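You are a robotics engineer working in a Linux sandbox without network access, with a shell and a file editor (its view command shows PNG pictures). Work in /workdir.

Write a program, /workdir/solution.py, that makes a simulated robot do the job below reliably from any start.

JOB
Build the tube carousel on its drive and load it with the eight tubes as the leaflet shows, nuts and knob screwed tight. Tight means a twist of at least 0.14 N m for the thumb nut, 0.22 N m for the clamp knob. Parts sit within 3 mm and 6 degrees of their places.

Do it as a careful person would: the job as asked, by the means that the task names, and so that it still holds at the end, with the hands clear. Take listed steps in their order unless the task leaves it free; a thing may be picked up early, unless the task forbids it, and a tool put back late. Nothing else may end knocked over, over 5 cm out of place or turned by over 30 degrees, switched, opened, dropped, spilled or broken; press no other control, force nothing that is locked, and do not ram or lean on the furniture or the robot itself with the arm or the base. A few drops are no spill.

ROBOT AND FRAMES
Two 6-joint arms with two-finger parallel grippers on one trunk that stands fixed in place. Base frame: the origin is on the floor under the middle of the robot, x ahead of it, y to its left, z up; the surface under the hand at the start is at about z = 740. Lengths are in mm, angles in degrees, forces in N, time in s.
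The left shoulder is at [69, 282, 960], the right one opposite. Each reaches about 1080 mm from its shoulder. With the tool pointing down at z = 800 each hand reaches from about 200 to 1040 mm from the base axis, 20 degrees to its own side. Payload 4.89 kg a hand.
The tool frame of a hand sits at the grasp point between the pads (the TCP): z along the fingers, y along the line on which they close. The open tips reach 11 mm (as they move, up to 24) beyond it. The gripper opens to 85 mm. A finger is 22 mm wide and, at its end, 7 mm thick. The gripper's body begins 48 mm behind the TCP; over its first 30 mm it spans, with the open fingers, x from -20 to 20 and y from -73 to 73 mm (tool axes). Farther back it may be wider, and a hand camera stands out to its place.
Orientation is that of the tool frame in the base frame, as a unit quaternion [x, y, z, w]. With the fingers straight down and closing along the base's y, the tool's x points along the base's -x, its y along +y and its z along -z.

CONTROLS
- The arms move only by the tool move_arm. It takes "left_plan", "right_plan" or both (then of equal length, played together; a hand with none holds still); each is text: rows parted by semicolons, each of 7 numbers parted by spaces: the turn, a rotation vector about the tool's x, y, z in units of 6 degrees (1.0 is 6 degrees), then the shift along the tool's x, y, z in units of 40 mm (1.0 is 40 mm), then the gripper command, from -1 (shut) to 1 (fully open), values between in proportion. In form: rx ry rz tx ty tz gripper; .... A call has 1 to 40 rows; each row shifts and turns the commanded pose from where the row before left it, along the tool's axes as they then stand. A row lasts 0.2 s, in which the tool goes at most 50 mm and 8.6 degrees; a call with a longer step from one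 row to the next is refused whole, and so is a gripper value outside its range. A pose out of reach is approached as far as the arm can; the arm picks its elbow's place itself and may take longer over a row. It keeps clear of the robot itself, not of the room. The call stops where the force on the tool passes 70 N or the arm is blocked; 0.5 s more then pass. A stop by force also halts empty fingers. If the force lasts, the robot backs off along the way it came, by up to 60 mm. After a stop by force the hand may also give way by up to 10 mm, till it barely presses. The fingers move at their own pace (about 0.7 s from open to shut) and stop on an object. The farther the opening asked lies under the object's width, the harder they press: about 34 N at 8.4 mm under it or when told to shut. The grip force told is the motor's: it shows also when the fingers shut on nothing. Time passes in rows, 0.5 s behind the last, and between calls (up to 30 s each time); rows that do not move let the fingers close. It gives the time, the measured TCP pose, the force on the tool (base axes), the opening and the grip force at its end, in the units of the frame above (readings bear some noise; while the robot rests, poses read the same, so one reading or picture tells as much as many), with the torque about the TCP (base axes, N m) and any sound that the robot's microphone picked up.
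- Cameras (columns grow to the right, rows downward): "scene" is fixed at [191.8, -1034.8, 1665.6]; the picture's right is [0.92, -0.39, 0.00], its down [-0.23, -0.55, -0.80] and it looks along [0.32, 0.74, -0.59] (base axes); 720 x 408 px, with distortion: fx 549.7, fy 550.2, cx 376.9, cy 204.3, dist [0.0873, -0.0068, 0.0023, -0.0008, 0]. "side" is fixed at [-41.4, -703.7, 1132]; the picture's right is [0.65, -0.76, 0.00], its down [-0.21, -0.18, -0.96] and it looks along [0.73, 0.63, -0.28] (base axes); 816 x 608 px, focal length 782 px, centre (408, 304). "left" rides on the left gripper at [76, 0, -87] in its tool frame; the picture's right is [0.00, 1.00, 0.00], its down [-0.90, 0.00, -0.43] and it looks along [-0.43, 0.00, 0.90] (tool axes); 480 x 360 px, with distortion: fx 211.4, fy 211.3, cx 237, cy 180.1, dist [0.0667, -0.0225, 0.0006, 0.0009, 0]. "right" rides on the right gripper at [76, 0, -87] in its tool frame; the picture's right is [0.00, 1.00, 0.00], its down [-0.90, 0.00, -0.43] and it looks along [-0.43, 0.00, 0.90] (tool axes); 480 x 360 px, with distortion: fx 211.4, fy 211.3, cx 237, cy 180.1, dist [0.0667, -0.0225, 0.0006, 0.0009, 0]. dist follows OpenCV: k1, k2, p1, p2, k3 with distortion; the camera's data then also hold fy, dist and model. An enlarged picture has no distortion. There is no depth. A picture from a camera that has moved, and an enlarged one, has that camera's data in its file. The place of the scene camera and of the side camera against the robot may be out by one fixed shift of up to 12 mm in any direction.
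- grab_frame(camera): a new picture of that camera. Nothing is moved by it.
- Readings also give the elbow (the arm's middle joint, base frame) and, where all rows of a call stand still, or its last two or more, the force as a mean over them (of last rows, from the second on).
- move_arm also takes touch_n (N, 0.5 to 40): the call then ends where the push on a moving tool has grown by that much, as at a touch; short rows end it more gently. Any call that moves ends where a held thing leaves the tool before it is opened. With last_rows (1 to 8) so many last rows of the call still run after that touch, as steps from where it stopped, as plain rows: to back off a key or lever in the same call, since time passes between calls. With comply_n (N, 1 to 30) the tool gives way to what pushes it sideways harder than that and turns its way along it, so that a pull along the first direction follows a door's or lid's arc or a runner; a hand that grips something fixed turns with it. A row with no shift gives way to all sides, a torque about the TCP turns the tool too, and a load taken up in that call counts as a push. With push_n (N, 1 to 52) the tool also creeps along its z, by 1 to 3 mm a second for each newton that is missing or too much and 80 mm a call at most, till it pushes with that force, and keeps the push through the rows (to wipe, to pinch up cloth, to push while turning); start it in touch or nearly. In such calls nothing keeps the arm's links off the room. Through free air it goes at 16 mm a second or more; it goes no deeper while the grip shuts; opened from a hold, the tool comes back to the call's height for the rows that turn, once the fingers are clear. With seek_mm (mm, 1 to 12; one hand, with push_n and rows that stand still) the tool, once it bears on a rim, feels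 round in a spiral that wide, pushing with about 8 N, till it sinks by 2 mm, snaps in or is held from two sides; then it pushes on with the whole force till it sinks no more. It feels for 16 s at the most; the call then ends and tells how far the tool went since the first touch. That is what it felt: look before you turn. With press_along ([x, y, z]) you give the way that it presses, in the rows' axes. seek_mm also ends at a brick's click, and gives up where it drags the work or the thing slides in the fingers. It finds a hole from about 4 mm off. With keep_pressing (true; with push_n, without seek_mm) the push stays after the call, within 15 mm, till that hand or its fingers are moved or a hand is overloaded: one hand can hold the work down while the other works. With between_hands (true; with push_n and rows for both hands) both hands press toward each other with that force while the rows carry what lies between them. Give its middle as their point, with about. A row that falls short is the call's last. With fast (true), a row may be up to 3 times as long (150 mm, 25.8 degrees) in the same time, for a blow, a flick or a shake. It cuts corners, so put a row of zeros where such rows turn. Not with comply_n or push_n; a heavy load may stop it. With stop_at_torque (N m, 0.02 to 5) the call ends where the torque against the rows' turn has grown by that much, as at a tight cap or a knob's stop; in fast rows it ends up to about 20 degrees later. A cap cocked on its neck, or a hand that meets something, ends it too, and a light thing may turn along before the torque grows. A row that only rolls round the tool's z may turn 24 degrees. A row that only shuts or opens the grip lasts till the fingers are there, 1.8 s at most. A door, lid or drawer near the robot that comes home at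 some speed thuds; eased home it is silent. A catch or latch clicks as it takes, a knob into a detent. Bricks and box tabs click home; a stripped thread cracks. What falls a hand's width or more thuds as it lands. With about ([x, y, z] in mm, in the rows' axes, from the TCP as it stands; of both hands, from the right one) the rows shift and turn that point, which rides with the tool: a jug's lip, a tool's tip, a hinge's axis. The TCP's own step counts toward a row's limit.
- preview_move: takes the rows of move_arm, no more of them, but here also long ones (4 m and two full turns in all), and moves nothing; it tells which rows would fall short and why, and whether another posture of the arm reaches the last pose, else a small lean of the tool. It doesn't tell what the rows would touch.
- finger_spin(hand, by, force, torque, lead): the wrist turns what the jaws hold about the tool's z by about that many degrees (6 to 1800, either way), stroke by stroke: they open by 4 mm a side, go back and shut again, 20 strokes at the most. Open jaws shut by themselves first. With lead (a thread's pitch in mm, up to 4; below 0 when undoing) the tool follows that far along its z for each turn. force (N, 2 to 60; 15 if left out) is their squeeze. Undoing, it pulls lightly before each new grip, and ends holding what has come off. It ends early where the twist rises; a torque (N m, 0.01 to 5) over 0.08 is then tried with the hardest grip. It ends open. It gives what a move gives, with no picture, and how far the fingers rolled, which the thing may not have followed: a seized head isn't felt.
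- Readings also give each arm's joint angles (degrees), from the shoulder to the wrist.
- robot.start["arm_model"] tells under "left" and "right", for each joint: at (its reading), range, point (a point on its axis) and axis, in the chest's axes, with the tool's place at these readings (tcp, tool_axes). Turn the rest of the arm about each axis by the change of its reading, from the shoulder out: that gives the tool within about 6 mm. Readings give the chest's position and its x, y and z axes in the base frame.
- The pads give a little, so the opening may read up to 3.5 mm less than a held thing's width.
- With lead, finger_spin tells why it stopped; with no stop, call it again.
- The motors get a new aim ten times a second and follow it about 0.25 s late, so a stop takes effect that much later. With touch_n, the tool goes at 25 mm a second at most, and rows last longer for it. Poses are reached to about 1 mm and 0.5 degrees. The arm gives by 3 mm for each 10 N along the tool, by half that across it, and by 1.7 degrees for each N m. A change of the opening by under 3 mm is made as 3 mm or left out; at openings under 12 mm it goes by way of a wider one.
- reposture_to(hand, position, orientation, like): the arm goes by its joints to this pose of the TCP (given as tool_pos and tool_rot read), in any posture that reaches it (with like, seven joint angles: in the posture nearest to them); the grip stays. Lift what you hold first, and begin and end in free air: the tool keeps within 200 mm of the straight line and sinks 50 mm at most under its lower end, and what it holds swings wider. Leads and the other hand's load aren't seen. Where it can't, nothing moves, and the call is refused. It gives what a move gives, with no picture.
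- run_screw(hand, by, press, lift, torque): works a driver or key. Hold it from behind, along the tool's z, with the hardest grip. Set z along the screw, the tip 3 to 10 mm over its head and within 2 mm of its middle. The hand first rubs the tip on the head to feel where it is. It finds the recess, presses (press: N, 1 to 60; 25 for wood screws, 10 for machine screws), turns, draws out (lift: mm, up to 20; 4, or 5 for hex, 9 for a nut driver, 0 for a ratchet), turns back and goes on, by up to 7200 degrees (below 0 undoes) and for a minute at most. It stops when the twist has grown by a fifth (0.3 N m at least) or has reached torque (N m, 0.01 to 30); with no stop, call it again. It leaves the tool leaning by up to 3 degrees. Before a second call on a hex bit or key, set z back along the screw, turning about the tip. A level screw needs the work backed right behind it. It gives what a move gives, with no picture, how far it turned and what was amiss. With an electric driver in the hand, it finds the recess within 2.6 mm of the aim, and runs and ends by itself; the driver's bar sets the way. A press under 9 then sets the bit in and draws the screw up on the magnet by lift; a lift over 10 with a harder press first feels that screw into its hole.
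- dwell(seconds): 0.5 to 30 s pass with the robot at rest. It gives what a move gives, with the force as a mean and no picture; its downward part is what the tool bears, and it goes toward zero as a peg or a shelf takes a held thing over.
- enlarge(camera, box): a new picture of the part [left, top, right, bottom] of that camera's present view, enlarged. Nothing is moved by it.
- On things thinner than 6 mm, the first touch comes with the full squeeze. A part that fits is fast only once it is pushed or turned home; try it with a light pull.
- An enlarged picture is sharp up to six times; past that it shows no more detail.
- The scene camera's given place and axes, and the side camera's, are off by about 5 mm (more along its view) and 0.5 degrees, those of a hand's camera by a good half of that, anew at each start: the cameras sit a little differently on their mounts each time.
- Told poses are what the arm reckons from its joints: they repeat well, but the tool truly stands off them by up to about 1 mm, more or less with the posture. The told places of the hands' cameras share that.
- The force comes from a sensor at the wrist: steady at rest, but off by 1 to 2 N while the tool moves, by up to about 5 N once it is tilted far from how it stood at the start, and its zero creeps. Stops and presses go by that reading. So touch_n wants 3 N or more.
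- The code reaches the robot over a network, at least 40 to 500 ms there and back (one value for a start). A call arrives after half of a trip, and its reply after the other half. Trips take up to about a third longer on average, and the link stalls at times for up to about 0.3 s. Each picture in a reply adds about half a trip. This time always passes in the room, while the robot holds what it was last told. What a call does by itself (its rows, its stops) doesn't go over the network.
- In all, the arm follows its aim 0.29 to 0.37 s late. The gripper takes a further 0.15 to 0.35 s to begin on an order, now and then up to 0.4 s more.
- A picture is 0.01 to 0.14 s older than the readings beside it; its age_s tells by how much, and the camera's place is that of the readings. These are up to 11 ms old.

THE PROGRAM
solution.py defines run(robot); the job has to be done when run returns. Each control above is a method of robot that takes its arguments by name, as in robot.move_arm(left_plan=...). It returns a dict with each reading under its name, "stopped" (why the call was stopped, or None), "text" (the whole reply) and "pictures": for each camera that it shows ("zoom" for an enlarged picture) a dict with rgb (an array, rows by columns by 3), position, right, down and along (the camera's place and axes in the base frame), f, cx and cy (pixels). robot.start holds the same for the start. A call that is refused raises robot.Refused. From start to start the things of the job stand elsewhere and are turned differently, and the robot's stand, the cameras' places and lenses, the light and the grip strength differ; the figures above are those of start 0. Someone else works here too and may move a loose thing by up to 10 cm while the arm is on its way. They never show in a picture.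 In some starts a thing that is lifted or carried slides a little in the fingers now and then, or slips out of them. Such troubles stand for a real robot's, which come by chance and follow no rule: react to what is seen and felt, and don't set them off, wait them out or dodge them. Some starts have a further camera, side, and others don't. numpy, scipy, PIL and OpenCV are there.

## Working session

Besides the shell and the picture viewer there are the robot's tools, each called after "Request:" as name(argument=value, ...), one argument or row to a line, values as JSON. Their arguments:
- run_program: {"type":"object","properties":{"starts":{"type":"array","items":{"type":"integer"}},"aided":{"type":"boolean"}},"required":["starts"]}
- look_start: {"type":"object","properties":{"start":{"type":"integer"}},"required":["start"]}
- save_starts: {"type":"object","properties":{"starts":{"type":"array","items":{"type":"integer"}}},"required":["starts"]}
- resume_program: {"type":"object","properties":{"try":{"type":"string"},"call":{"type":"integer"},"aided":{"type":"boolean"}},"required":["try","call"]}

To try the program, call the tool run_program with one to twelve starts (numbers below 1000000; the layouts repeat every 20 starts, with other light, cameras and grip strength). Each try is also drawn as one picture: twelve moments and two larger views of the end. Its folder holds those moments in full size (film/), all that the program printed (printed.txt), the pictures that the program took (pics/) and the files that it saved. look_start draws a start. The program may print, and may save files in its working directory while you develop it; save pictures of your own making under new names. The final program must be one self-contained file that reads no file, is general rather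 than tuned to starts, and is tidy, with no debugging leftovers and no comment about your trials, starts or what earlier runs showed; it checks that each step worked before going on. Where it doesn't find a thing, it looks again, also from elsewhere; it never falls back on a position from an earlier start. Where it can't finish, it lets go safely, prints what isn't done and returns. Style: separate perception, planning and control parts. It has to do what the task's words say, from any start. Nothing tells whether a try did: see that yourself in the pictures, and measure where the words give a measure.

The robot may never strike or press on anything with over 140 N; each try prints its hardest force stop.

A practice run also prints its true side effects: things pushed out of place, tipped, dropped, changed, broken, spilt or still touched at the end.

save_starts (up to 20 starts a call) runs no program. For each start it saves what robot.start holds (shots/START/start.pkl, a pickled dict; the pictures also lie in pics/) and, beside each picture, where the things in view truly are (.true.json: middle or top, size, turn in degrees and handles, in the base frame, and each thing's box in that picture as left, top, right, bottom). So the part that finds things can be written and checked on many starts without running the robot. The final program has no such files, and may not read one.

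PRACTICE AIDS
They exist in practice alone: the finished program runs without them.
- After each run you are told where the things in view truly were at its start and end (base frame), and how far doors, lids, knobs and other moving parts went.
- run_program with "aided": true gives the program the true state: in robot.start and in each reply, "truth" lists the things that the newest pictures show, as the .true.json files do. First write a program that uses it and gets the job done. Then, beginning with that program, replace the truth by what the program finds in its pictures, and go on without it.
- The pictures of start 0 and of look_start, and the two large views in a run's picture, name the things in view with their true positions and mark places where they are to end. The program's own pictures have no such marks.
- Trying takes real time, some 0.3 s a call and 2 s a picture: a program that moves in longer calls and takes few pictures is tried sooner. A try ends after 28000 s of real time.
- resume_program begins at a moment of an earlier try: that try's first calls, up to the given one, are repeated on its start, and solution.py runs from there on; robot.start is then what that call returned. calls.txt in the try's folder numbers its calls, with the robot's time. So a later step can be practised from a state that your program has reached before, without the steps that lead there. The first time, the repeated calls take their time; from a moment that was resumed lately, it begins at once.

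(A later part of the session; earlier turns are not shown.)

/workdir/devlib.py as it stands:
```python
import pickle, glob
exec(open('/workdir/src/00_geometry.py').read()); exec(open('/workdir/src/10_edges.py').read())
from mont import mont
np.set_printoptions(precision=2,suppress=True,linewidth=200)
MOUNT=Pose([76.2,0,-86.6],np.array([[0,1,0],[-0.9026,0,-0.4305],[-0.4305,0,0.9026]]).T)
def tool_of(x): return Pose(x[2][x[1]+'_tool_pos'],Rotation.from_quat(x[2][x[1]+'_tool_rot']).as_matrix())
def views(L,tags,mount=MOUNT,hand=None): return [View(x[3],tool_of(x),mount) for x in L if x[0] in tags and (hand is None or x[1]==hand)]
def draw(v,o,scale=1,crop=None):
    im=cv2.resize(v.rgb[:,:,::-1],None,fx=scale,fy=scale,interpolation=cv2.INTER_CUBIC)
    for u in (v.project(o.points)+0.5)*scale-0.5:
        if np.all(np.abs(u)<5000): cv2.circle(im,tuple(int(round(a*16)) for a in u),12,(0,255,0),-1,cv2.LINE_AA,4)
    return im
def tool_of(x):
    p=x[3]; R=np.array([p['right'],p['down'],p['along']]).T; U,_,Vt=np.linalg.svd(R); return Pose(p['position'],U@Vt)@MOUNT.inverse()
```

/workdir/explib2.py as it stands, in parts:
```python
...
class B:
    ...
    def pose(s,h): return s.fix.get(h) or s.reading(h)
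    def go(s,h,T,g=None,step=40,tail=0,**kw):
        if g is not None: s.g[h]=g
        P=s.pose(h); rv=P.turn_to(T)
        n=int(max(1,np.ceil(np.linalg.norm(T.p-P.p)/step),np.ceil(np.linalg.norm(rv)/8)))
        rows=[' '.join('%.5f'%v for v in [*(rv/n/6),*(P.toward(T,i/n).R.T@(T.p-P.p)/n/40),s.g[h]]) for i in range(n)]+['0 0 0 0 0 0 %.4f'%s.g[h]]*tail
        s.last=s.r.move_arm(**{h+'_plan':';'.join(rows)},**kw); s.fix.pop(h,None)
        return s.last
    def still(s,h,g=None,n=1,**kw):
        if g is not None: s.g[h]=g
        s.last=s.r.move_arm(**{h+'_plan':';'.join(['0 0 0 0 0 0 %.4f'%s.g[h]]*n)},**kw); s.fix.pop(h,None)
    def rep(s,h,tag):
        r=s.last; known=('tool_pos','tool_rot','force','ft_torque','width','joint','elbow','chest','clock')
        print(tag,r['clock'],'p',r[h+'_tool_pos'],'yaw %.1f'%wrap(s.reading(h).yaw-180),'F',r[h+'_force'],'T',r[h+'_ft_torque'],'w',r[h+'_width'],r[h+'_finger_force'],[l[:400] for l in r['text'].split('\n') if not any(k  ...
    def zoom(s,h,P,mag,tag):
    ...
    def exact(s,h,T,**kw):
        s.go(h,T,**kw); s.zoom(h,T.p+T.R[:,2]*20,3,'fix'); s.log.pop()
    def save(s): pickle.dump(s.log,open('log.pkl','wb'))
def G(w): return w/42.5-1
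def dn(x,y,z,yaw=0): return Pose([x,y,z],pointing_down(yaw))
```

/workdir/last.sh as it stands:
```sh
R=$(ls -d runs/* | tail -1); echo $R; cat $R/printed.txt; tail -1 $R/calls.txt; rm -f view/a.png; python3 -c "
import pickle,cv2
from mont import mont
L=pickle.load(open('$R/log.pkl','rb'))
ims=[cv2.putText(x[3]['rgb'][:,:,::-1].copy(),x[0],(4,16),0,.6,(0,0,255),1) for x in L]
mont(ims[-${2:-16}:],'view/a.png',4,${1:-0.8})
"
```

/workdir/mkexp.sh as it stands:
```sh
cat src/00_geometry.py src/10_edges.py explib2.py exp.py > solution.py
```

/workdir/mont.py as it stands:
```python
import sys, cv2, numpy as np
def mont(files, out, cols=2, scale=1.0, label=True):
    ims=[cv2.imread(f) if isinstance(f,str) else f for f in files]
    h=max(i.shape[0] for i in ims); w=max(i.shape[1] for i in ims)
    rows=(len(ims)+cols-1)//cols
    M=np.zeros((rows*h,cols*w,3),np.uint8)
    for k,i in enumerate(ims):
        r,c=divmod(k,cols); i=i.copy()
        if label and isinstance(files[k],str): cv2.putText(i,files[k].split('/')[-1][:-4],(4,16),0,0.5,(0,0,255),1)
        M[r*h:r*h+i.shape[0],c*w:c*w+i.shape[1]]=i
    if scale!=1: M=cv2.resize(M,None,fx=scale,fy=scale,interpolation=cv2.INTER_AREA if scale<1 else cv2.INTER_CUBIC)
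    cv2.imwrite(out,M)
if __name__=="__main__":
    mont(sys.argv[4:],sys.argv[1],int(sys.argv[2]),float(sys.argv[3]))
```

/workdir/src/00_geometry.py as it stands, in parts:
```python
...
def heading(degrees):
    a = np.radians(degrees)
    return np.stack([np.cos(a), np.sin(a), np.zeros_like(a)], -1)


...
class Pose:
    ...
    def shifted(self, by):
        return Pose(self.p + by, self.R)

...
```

```bash
cd /workdir
cat > exp.py <<'E'
def run(robot):
    b=B(robot); h='right'; D=np.array([664.2,-9.65,0])
    def roll(deg,**kw):
        n=int(np.ceil(abs(deg)/24)); b.last=robot.move_arm(**{h+'_plan':';'.join(['0 0 %.5f 0 0 0 %.4f'%(deg/n/6,b.g[h])]*n)},**kw); b.fix.clear()
    def q6(): return b.last[h+'_joint angles'][-1]
    try:
        P=(465,59); S=D+50*heading(224.2)
        b.go(h,b.pose(h).shifted(50*Z),g=G(32))
        b.go(h,dn(*P,900),g=G(40)); b.exact(h,dn(*P,800),tail=2); b.exact(h,dn(*P,766),tail=2); b.still(h,-1); b.rep(h,'grip')
        b.go(h,dn(*P,900))
        b.exact(h,dn(*S[:2],900),tail=2); b.zoom(h,[*S[:2],852],4,'stud'); b.exact(h,dn(*S[:2],886),tail=2); print(b.pose(h).p-S); b.zoom(h,[*S[:2],862],4,'nutover')
        b.go(h,dn(*S[:2],860),touch_n=5); b.rep(h,'down'); b.zoom(h,[*S[:2],855],4,'nutdown')
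        b.still(h,G(17)); print(q6())
        for i in range(8):
            roll(165-q6(),stop_at_torque=0.1); b.rep(h,'fwd %.0f'%q6()); done=b.last['stopped']
            b.still(h,G(29)); b.zoom(h,[*S[:2],850],4,'s')
            if done: break
            roll(-165-q6()); b.last=robot.move_arm(**{h+'_plan':'0 0 0 0 0 %.4f %.4f'%(0.9/40,b.g[h])}); b.still(h,G(17)); b.rep(h,'back %.0f'%q6())
        roll(-q6())
        b.last=robot.finger_spin(hand=h,by=720,lead=1,torque=0.2); b.rep(h,'spin'); b.fix.clear()
        b.go(h,b.pose(h).shifted(50*Z),g=G(32))
        P=(600.5,-403.7)
        b.go(h,dn(*P,900),g=G(60)); b.exact(h,dn(*P,820),tail=2); b.zoom(h,[*P,755],3,'knob'); b.exact(h,dn(*P,768),tail=2); b.still(h,-1); b.rep(h,'grip'); b.zoom(h,[*P,755],2.5,'knobheld')
        b.go(h,dn(*P,925)); b.exact(h,dn(*D[:2],925),tail=2); b.exact(h,dn(*D[:2],908),tail=2); print(b.pose(h).p); b.zoom(h,[*D[:2],890],2.5,'knobover')
        b.go(h,dn(*D[:2],880),touch_n=5); b.rep(h,'down'); b.zoom(h,[*D[:2],880],2.5,'knobdown')
        b.still(h,G(35)); print(q6())
        for i in range(12):
            roll(165-q6(),stop_at_torque=0.12); b.rep(h,'fwd %.0f'%q6()); done=b.last['stopped']
            b.still(h,G(47)); b.zoom(h,[*D[:2],875],2.5,'k')
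            if done: break
            roll(-165-q6()); b.last=robot.move_arm(**{h+'_plan':'0 0 0 0 0 %.4f %.4f'%(1.1/40,b.g[h])}); b.still(h,G(35)); b.rep(h,'back %.0f'%q6())
        roll(-q6())
        b.last=robot.finger_spin(hand=h,by=720,lead=1.25,torque=0.32); b.rep(h,'spin'); b.fix.clear()
        b.go(h,b.pose(h).shifted(50*Z),g=1); b.zoom(h,[*D[:2],850],1,'all')
    finally: b.save()
E
sh mkexp.sh
```

```text
(no output)
```

Request:
resume_program(
  try="runs/010_start0",
  call=170,
)

```text
start 0: the program ran to its end; ended at 586 s after 131 calls; force stops 0; side effects: none; picture: runs/011_start0/film.png
truly, at the start (base frame, mm): thrust ring middle [506.0, -94.0, 746.0], turned -76.0 degrees; lower disc middle [642.0, 231.0, 772.0], turned -94.0 degrees; upper disc middle [693.0, -253.0, 751.0], turned -90.0 degrees; spacer middle [764.0, 434.0, 760.0], turned 144.0 degrees; spacer middle [946.0, 157.0, 760.0], turned 164.0 degrees; spacer middle [712.0, 436.0, 760.0], turned -96.0 degrees; spacer middle [931.0, 347.0, 760.0], turned -76.0 degrees; cream-capped saline tube middle [805.0, 300.0, 794.0], turned -90.0 degrees; cream-capped saline tube middle [853.0, 250.0, 794.0], turned -90.0 degrees; blue-capped broth tube middle [805.0, 200.0, 794.0], turned -90.0 degrees; blue-capped broth tube middle [853.0, 150.0, 794.0], turned -90.0 degrees; blue-capped broth tube middle [805.0, 250.0, 794.0], turned -90.0 degrees; blue-capped broth tube middle [853.0, 300.0, 794.0], turned -90.0 degrees; cream-capped saline tube middle [853.0, 200.0, 794.0], turned -90.0 degrees; cream-capped saline tube middle [805.0, 150.0, 794.0], turned -90.0 degrees; thumb nut middle [440.0, -33.0, 747.0], turned 14.0 degrees
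truly, at the end (base frame, mm): lower disc middle [664.0, -10.0, 820.0], turned -90.0 degrees; upper disc middle [664.0, -9.0, 847.0], turned -89.0 degrees; spacer middle [700.0, -45.0, 816.0], turned 147.0 degrees; spacer middle [629.0, -45.0, 816.0], turned 160.0 degrees; spacer middle [628.0, 25.0, 816.0], turned -76.0 degrees; cream-capped saline tube middle [805.0, 300.0, 794.0], turned -90.0 degrees; cream-capped saline tube middle [853.0, 250.0, 794.0], turned -90.0 degrees; blue-capped broth tube middle [805.0, 200.0, 794.0], turned -90.0 degrees; blue-capped broth tube middle [853.0, 150.0, 794.0], turned -90.0 degrees; blue-capped broth tube middle [805.0, 250.0, 794.0], turned -90.0 degrees; blue-capped broth tube middle [853.0, 300.0, 794.0], turned -90.0 degrees; cream-capped saline tube middle [853.0, 200.0, 794.0], turned -90.0 degrees; cream-capped saline tube middle [805.0, 150.0, 794.0], turned -90.0 degrees; thumb nut middle [628.0, 25.0, 847.0], turned 1.0 degrees; thumb nut middle [629.0, -45.0, 847.0], turned 21.0 degrees; thumb nut middle [770.0, -455.0, 747.0], turned -44.0 degrees
]
spin 468.3 p [627.0, -44.6, 864.6] yaw -1.1 F [-0.8, 0.2, 0.1] T [-0.06, -0.12, -0.01] w 32.4 0.0 ['fingers rolled: 9.0', 'strokes: 2', 'stopped: the twist at the wrist rose to the torque asked for']
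grip 476.9 p [600.9, -403.4, 768.1] yaw -0.0 F [-0.5, -0.3, 0.7] T [0.03, -0.04, -0.01] w 39.6 33.2 []
[663.69  -9.95 908.29]
down 484.7 p [664.1, -9.9, 894.1] yaw 0.0 F [-1.1, -0.2, 1.2] T [0.0, -0.09, 0.01] w 39.6 33.8 ["stopped in row 1 (right hand): the force on the tool changed by as much as was asked; the commanded pose now lies on the row's line, as far along as the tool got"]
23.5
fwd 165 488.6 p [664.0, -10.0, 893.6] yaw -141.4 F [-4.8, -1.2, -0.9] T [-0.07, -0.08, 0.05] w 39.6 20.5 []
back -165 496.6 p [665.2, -9.8, 893.2] yaw -171.3 F [-0.5, 0.0, 0.2] T [-0.07, -0.08, 0.0] w 39.6 19.8 []
fwd 165 500.7 p [665.0, -9.5, 891.9] yaw -141.6 F [-3.5, 1.3, 0.5] T [-0.03, -0.17, 0.03] w 39.6 19.7 []
back -165 508.5 p [665.7, -9.5, 892.1] yaw -171.5 F [-0.8, 0.1, 0.3] T [-0.03, -0.11, -0.02] w 39.6 19.3 []
fwd 165 512.4 p [665.0, -9.2, 890.8] yaw -141.4 F [-0.5, 3.1, 0.7] T [0.0, -0.23, 0.04] w 39.6 18.9 []
back -165 519.5 p [665.0, -9.9, 890.7] yaw -171.4 F [-0.6, 0.0, 0.1] T [-0.03, -0.05, 0.01] w 39.6 18.7 []
fwd 165 523.0 p [664.9, -9.5, 889.3] yaw -141.6 F [-3.7, 0.2, 0.1] T [-0.05, -0.17, 0.04] w 39.6 18.3 []
back -165 530.1 p [665.2, -9.7, 890.1] yaw -171.5 F [-0.8, -0.1, 0.1] T [-0.01, -0.12, -0.01] w 39.6 18.7 []
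fwd 165 534.0 p [664.9, -9.4, 888.6] yaw -141.2 F [0.5, 3.7, -0.2] T [-0.13, -0.06, 0.02] w 39.6 18.3 []
back -165 541.2 p [665.6, -9.6, 888.9] yaw -171.6 F [-0.8, 0.6, 0.0] T [-0.05, -0.11, -0.02] w 39.6 19.8 []
fwd 165 546.3 p [665.0, -9.4, 887.7] yaw -141.2 F [0.3, 2.8, 0.3] T [-0.05, -0.09, 0.04] w 39.6 19.3 []
back -165 553.4 p [665.3, -9.7, 887.6] yaw -171.6 F [-0.4, 0.8, 0.6] T [-0.08, -0.03, 0.02] w 39.6 19.3 []
fwd 165 557.7 p [664.9, -9.3, 886.3] yaw -141.6 F [-1.5, 3.7, 0.7] T [-0.06, -0.15, 0.04] w 39.6 18.7 []
back -165 565.0 p [665.7, -10.0, 886.4] yaw -171.7 F [-0.9, 0.5, 0.1] T [-0.05, -0.14, -0.01] w 39.6 18.9 []
fwd -102 566.4 p [664.8, -10.9, 885.8] yaw 125.1 F [-0.7, 0.9, 0.4] T [-0.2, -0.1, -0.08] w 38.4 16.8 ['stopped in row 5 (right hand): the torque grew by the amount asked; the commanded pose is now the measured one']
spin 584.2 p [664.6, -10.1, 886.1] yaw -1.4 F [-0.6, 0.0, 0.1] T [-0.04, -0.08, -0.01] w 59.6 0.1 ['fingers rolled: 8.0', 'strokes: 2', 'stopped: the twist at the wrist rose to the torque asked for']
```

```bash
cd /workdir; sh last.sh 0.6 24 | cut -c1-330
```

```text
runs/011_start0
grip 359.0 p [465.4, 58.1, 766.3] yaw 0.0 F [-0.4, 0.3, -0.1] T [-0.07, -0.04, 0.03] w 22.0 33.5 []
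[ -0.36   0.18 885.79]
down 365.9 p [628.9, -44.7, 872.1] yaw 0.0 F [0.2, -0.3, 0.8] T [-0.04, 0.01, 0.02] w 22.0 33.7 ["stopped in row 1 (right hand): the force on the tool changed by as much as was asked; the commanded pose now lies on the row's line, as far along as the tool got"]
22.1
fwd 165 369.9 p [628.9, -45.1, 871.7] yaw -143.2 F [-2.7, -1.6, 0.0] T [-0.14, -0.08, 0.04] w 22.0 20.6 []
back -165 377.8 p [628.8, -45.0, 871.0] yaw -173.0 F [-0.9, 0.1, 0.4] T [-0.06, -0.04, 0.01] w 20.4 18.2 []
fwd 165 381.4 p [629.0, -45.3, 870.5] yaw -143.0 F [-2.2, -1.9, 0.2] T [-0.11, 0.03, 0.02] w 20.4 17.7 []
back -165 388.7 p [629.1, -45.2, 870.4] yaw -172.8 F [-0.9, 0.1, -0.1] T [-0.07, -0.14, 0.02] w 21.6 18.9 []
fwd 165 392.2 p [628.4, -45.5, 869.7] yaw -142.9 F [-4.3, -1.9, 0.0] T [-0.13, -0.08, 0.03] w 20.4 19.5 []
back -165 399.7 p [629.3, -44.7, 869.0] yaw -173.1 F [-1.4, -0.2, 0.0] T [-0.01, -0.06, -0.01] w 21.6 19.3 []
fwd 165 404.1 p [629.6, -44.7, 868.7] yaw -142.5 F [-0.5, 0.2, -1.1] T [-0.08, -0.1, -0.02] w 21.6 19.4 []
back -165 412.3 p [629.1, -44.9, 867.9] yaw -173.1 F [-0.5, -0.3, 0.0] T [-0.03, -0.04, 0.0] w 21.6 19.6 []
fwd 165 417.5 p [629.7, -44.5, 867.4] yaw -143.0 F [-0.3, -0.1, -1.6] T [-0.03, -0.08, 0.01] w 21.6 19.2 []
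back -165 425.9 p [629.6, -44.8, 867.3] yaw -172.9 F [-1.1, -0.7, 0.6] T [0.05, -0.1, 0.03] w 20.4 19.4 []
fwd 165 429.4 p [629.6, -45.1, 866.5] yaw -142.8 F [1.6, 1.3, 0.3] T [-0.14, -0.16, 0.0] w 20.4 18.6 []
back -165 436.4 p [629.5, -44.8, 866.1] yaw -173.3 F [-0.8, -0.1, 0.3] T [-0.04, -0.13, 0.0] w 21.6 18.7 []
fwd 164 441.9 p [629.4, -45.1, 865.6] yaw -142.6 F [-0.5, 0.4, -0.1] T [-0.15, -0.1, 0.01] w 20.4 18.9 []
back -165 450.0 p [629.5, -45.0, 866.1] yaw -173.3 F [0.4, -0.2, 0.0] T [-0.12, -0.12, -0.04] w 21.6 19.4 []
fwd -82 452.2 p [628.7, -45.6, 865.0] yaw 104.4 F [0.2, -1.6, 0.0] T [-0.14, -0.16, -0.08] w 20.4 19.2 ['stopped in row 5 (right hand): the torque grew by the amount asked; the commanded pose is now the measured one']
spin 468.3 p [627.0, -44.6, 864.6] yaw -1.1 F [-0.8, 0.2, 0.1] T [-0.06, -0.12, -0.01] w 32.4 0.0 ['fingers rolled: 9.0', 'strokes: 2', 'stopped: the twist at the wrist rose to the torque asked for']
grip 476.9 p [600.9, -403.4, 768.1] yaw -0.0 F [-0.5, -0.3, 0.7] T [0.03, -0.04, -0.01] w 39.6 33.2 []
[663.69  -9.95 908.29]
down 484.7 p [664.1, -9.9, 894.1] yaw 0.0 F [-1.1, -0.2, 1.2] T [0.0, -0.09, 0.01] w 39.6 33.8 ["stopped in row 1 (right hand): the force on the tool changed by as much as was asked; the commanded pose now lies on the row's line, as far along as the tool got"]
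23.5
fwd 165 488.6 p [664.0, -10.0, 893.6] yaw -141.4 F [-4.8, -1.2, -0.9] T [-0.07, -0.08, 0.05] w 39.6 20.5 []
back -165 496.6 p [665.2, -9.8, 893.2] yaw -171.3 F [-0.5, 0.0, 0.2] T [-0.07, -0.08, 0.0] w 39.6 19.8 []
fwd 165 500.7 p [665.0, -9.5, 891.9] yaw -141.6 F [-3.5, 1.3, 0.5] T [-0.03, -0.17, 0.03] w 39.6 19.7 []
back -165 508.5 p [665.7, -9.5, 892.1] yaw -171.5 F [-0.8, 0.1, 0.3] T [-0.03, -0.11, -0.02] w 39.6 19.3 []
fwd 165 512.4 p [665.0, -9.2, 890.8] yaw -141.4 F [-0.5, 3.1, 0.7] T [0.0, -0.23, 0.04] w 39.6 18.9 []
back -165 519.5 p [665.0, -9.9, 890.7] yaw -171.4 F [-0.6, 0.0, 0.1] T [-0.03, -0.05, 0.01] w 39.6 18.7 []
fwd 165 523.0 p [664.9, -9.5, 889.3] yaw -141.6 F [-3.7, 0.2, 0.1] T [-0.05, -0.17, 0.04] w 39.6 18.3 []
back -165 530.1 p [665.2, -9.7, 890.1] yaw -171.5 F [-0.8, -0.1, 0.1] T [-0.01, -0.12, -0.01] w 39.6 18.7 []
fwd 165 534.0 p [664.9, -9.4, 888.6] yaw -141.2 F [0.5, 3.7, -0.2] T [-0.13, -0.06, 0.02] w 39.6 18.3 []
back -165 541.2 p [665.6, -9.6, 888.9] yaw -171.6 F [-0.8, 0.6, 0.0] T [-0.05, -0.11, -0.02] w 39.6 19.8 []
fwd 165 546.3 p [665.0, -9.4, 887.7] yaw -141.2 F [0.3, 2.8, 0.3] T [-0.05, -0.09, 0.04] w 39.6 19.3 []
back -165 553.4 p [665.3, -9.7, 887.6] yaw -171.6 F [-0.4, 0.8, 0.6] T [-0.08, -0.03, 0.02] w 39.6 19.3 []
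fwd 165 557.7 p [664.9, -9.3, 886.3] yaw -141.6 F [-1.5, 3.7, 0.7] T [-0.06, -0.15, 0.04] w 39.6 18.7 []
back -165 565.0 p [665.7, -10.0, 886.4] yaw -171.7 F [-0.9, 0.5, 0.1] T [-0.05, -0.14, -0.01] w 39.6 18.9 []
fwd -102 566.4 p [664.8, -10.9, 885.8] yaw 125.1 F [-0.7, 0.9, 0.4] T [-0.2, -0.1, -0.08] w 38.4 16.8 ['stopped in row 5 (right hand): the torque grew by the amount asked; the commanded pose is now the measured one']
spin 584.2 p [664.6, -10.1, 886.1] yaw -1.4 F [-0.6, 0.0, 0.1] T [-0.04, -0.08, -0.01] w 59.6 0.1 ['fingers rolled: 8.0', 'strokes: 2', 'stopped: the twist at the wrist rose to the torque asked for']
301 586.0 s enlarge
```

```bash
cd /workdir
python3 - <<'E'
exec(open('/workdir/devlib.py').read())
L=pickle.load(open('/workdir/runs/004_start8/log.pkl','rb'))
for x in L: print(x[0],x[1],tool_of(x).p,x[3]['rgb'].shape,x[3]['f'])
mont([x[3]['rgb'][:,:,::-1].copy() for x in L][:12],'view/a.png',4,0.8)
E
```

```text
full left [ 429.31  299.3  1119.91] (358, 480, 3) 217.8
a left [ 429.69  299.36 1119.8 ] (358, 480, 3) 384.5
b left [ 429.63  299.41 1119.65] (358, 480, 3) 384.2
full right [ 430.7  -220.91 1119.08] (358, 480, 3) 217.8
a right [ 431.   -220.84 1118.9 ] (358, 480, 3) 384.5
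b right [ 431.32 -220.81 1118.63] (358, 480, 3) 384.2
full right [ 701.79 -219.5  1119.22] (358, 480, 3) 217.8
a right [ 701.49 -219.59 1119.52] (358, 480, 3) 384.5
b right [ 701.27 -219.61 1119.49] (358, 480, 3) 384.2
full left [ 700.44  299.07 1121.33] (358, 480, 3) 217.8
a left [ 700.21  299.18 1121.19] (358, 480, 3) 384.5
b left [ 700.08  299.39 1121.65] (358, 480, 3) 384.2
full left [ 880.1   279.15 1099.66] (358, 480, 3) 217.8
a left [ 879.54  278.83 1100.7 ] (358, 480, 3) 384.5
b left [ 879.6   278.84 1100.46] (358, 480, 3) 384.2
scene scene [ 194.38  357.02 1534.  ] (411, 720, 3) 626.7
```

View /workdir/view/a.png

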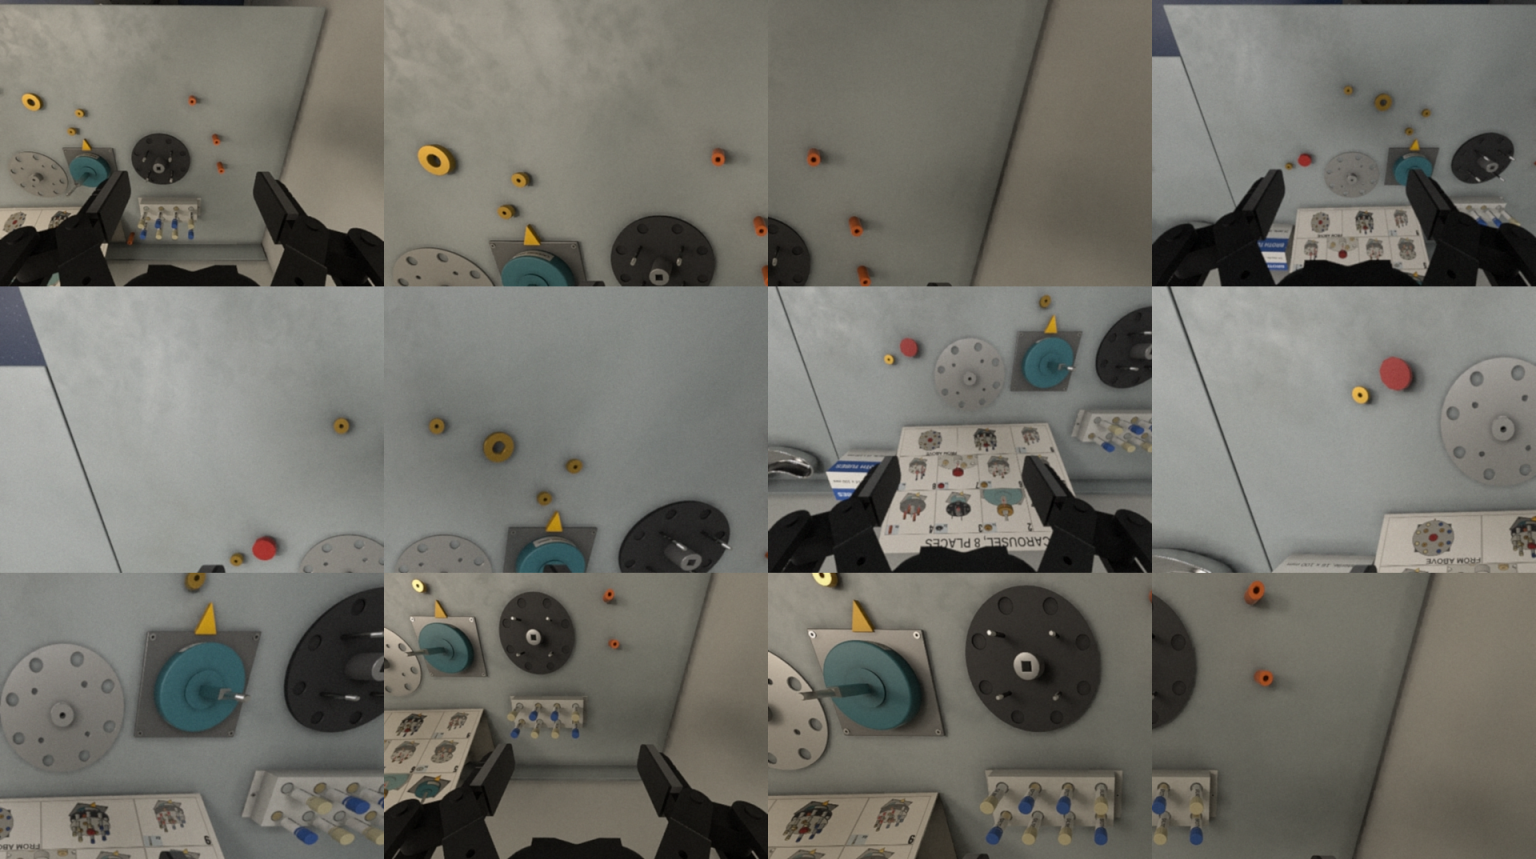

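```bash
cd /workdir && cat > exp.py <<'E'
def run(robot):
    b=B(robot)
    def shoot(h,tag):
        for t,box in (('full',[0,0,480,360]),('a',[0,0,280,210]),('b',[200,0,480,210]),('c',[120,150,360,330])):
            p=dict(robot.enlarge(camera=h,box=box)['pictures']['zoom']); b.log.append((tag+t,h,{k:v for k,v in b.last.items() if k!='pictures'},p))
    try:
        b.go('right',dn(400,-280,1100),tail=1); b.go('left',dn(400,330,1100),tail=1)
        for i,x in enumerate((400,640,850)):
            for h,y in (('left',330),('right',-280)):
                if i: b.go(h,dn(x,y,1100),tail=1)
                shoot(h,str(i))
        b.go('right',dn(400,-450,1100))
        b.go('left',dn(800,200,1120,-40),tail=1); shoot('left','3')
        b.go('left',dn(640,20,1050),tail=1); shoot('left','4')
    finally: b.save()
E
sh mkexp.sh
```

```text
(no output)
```

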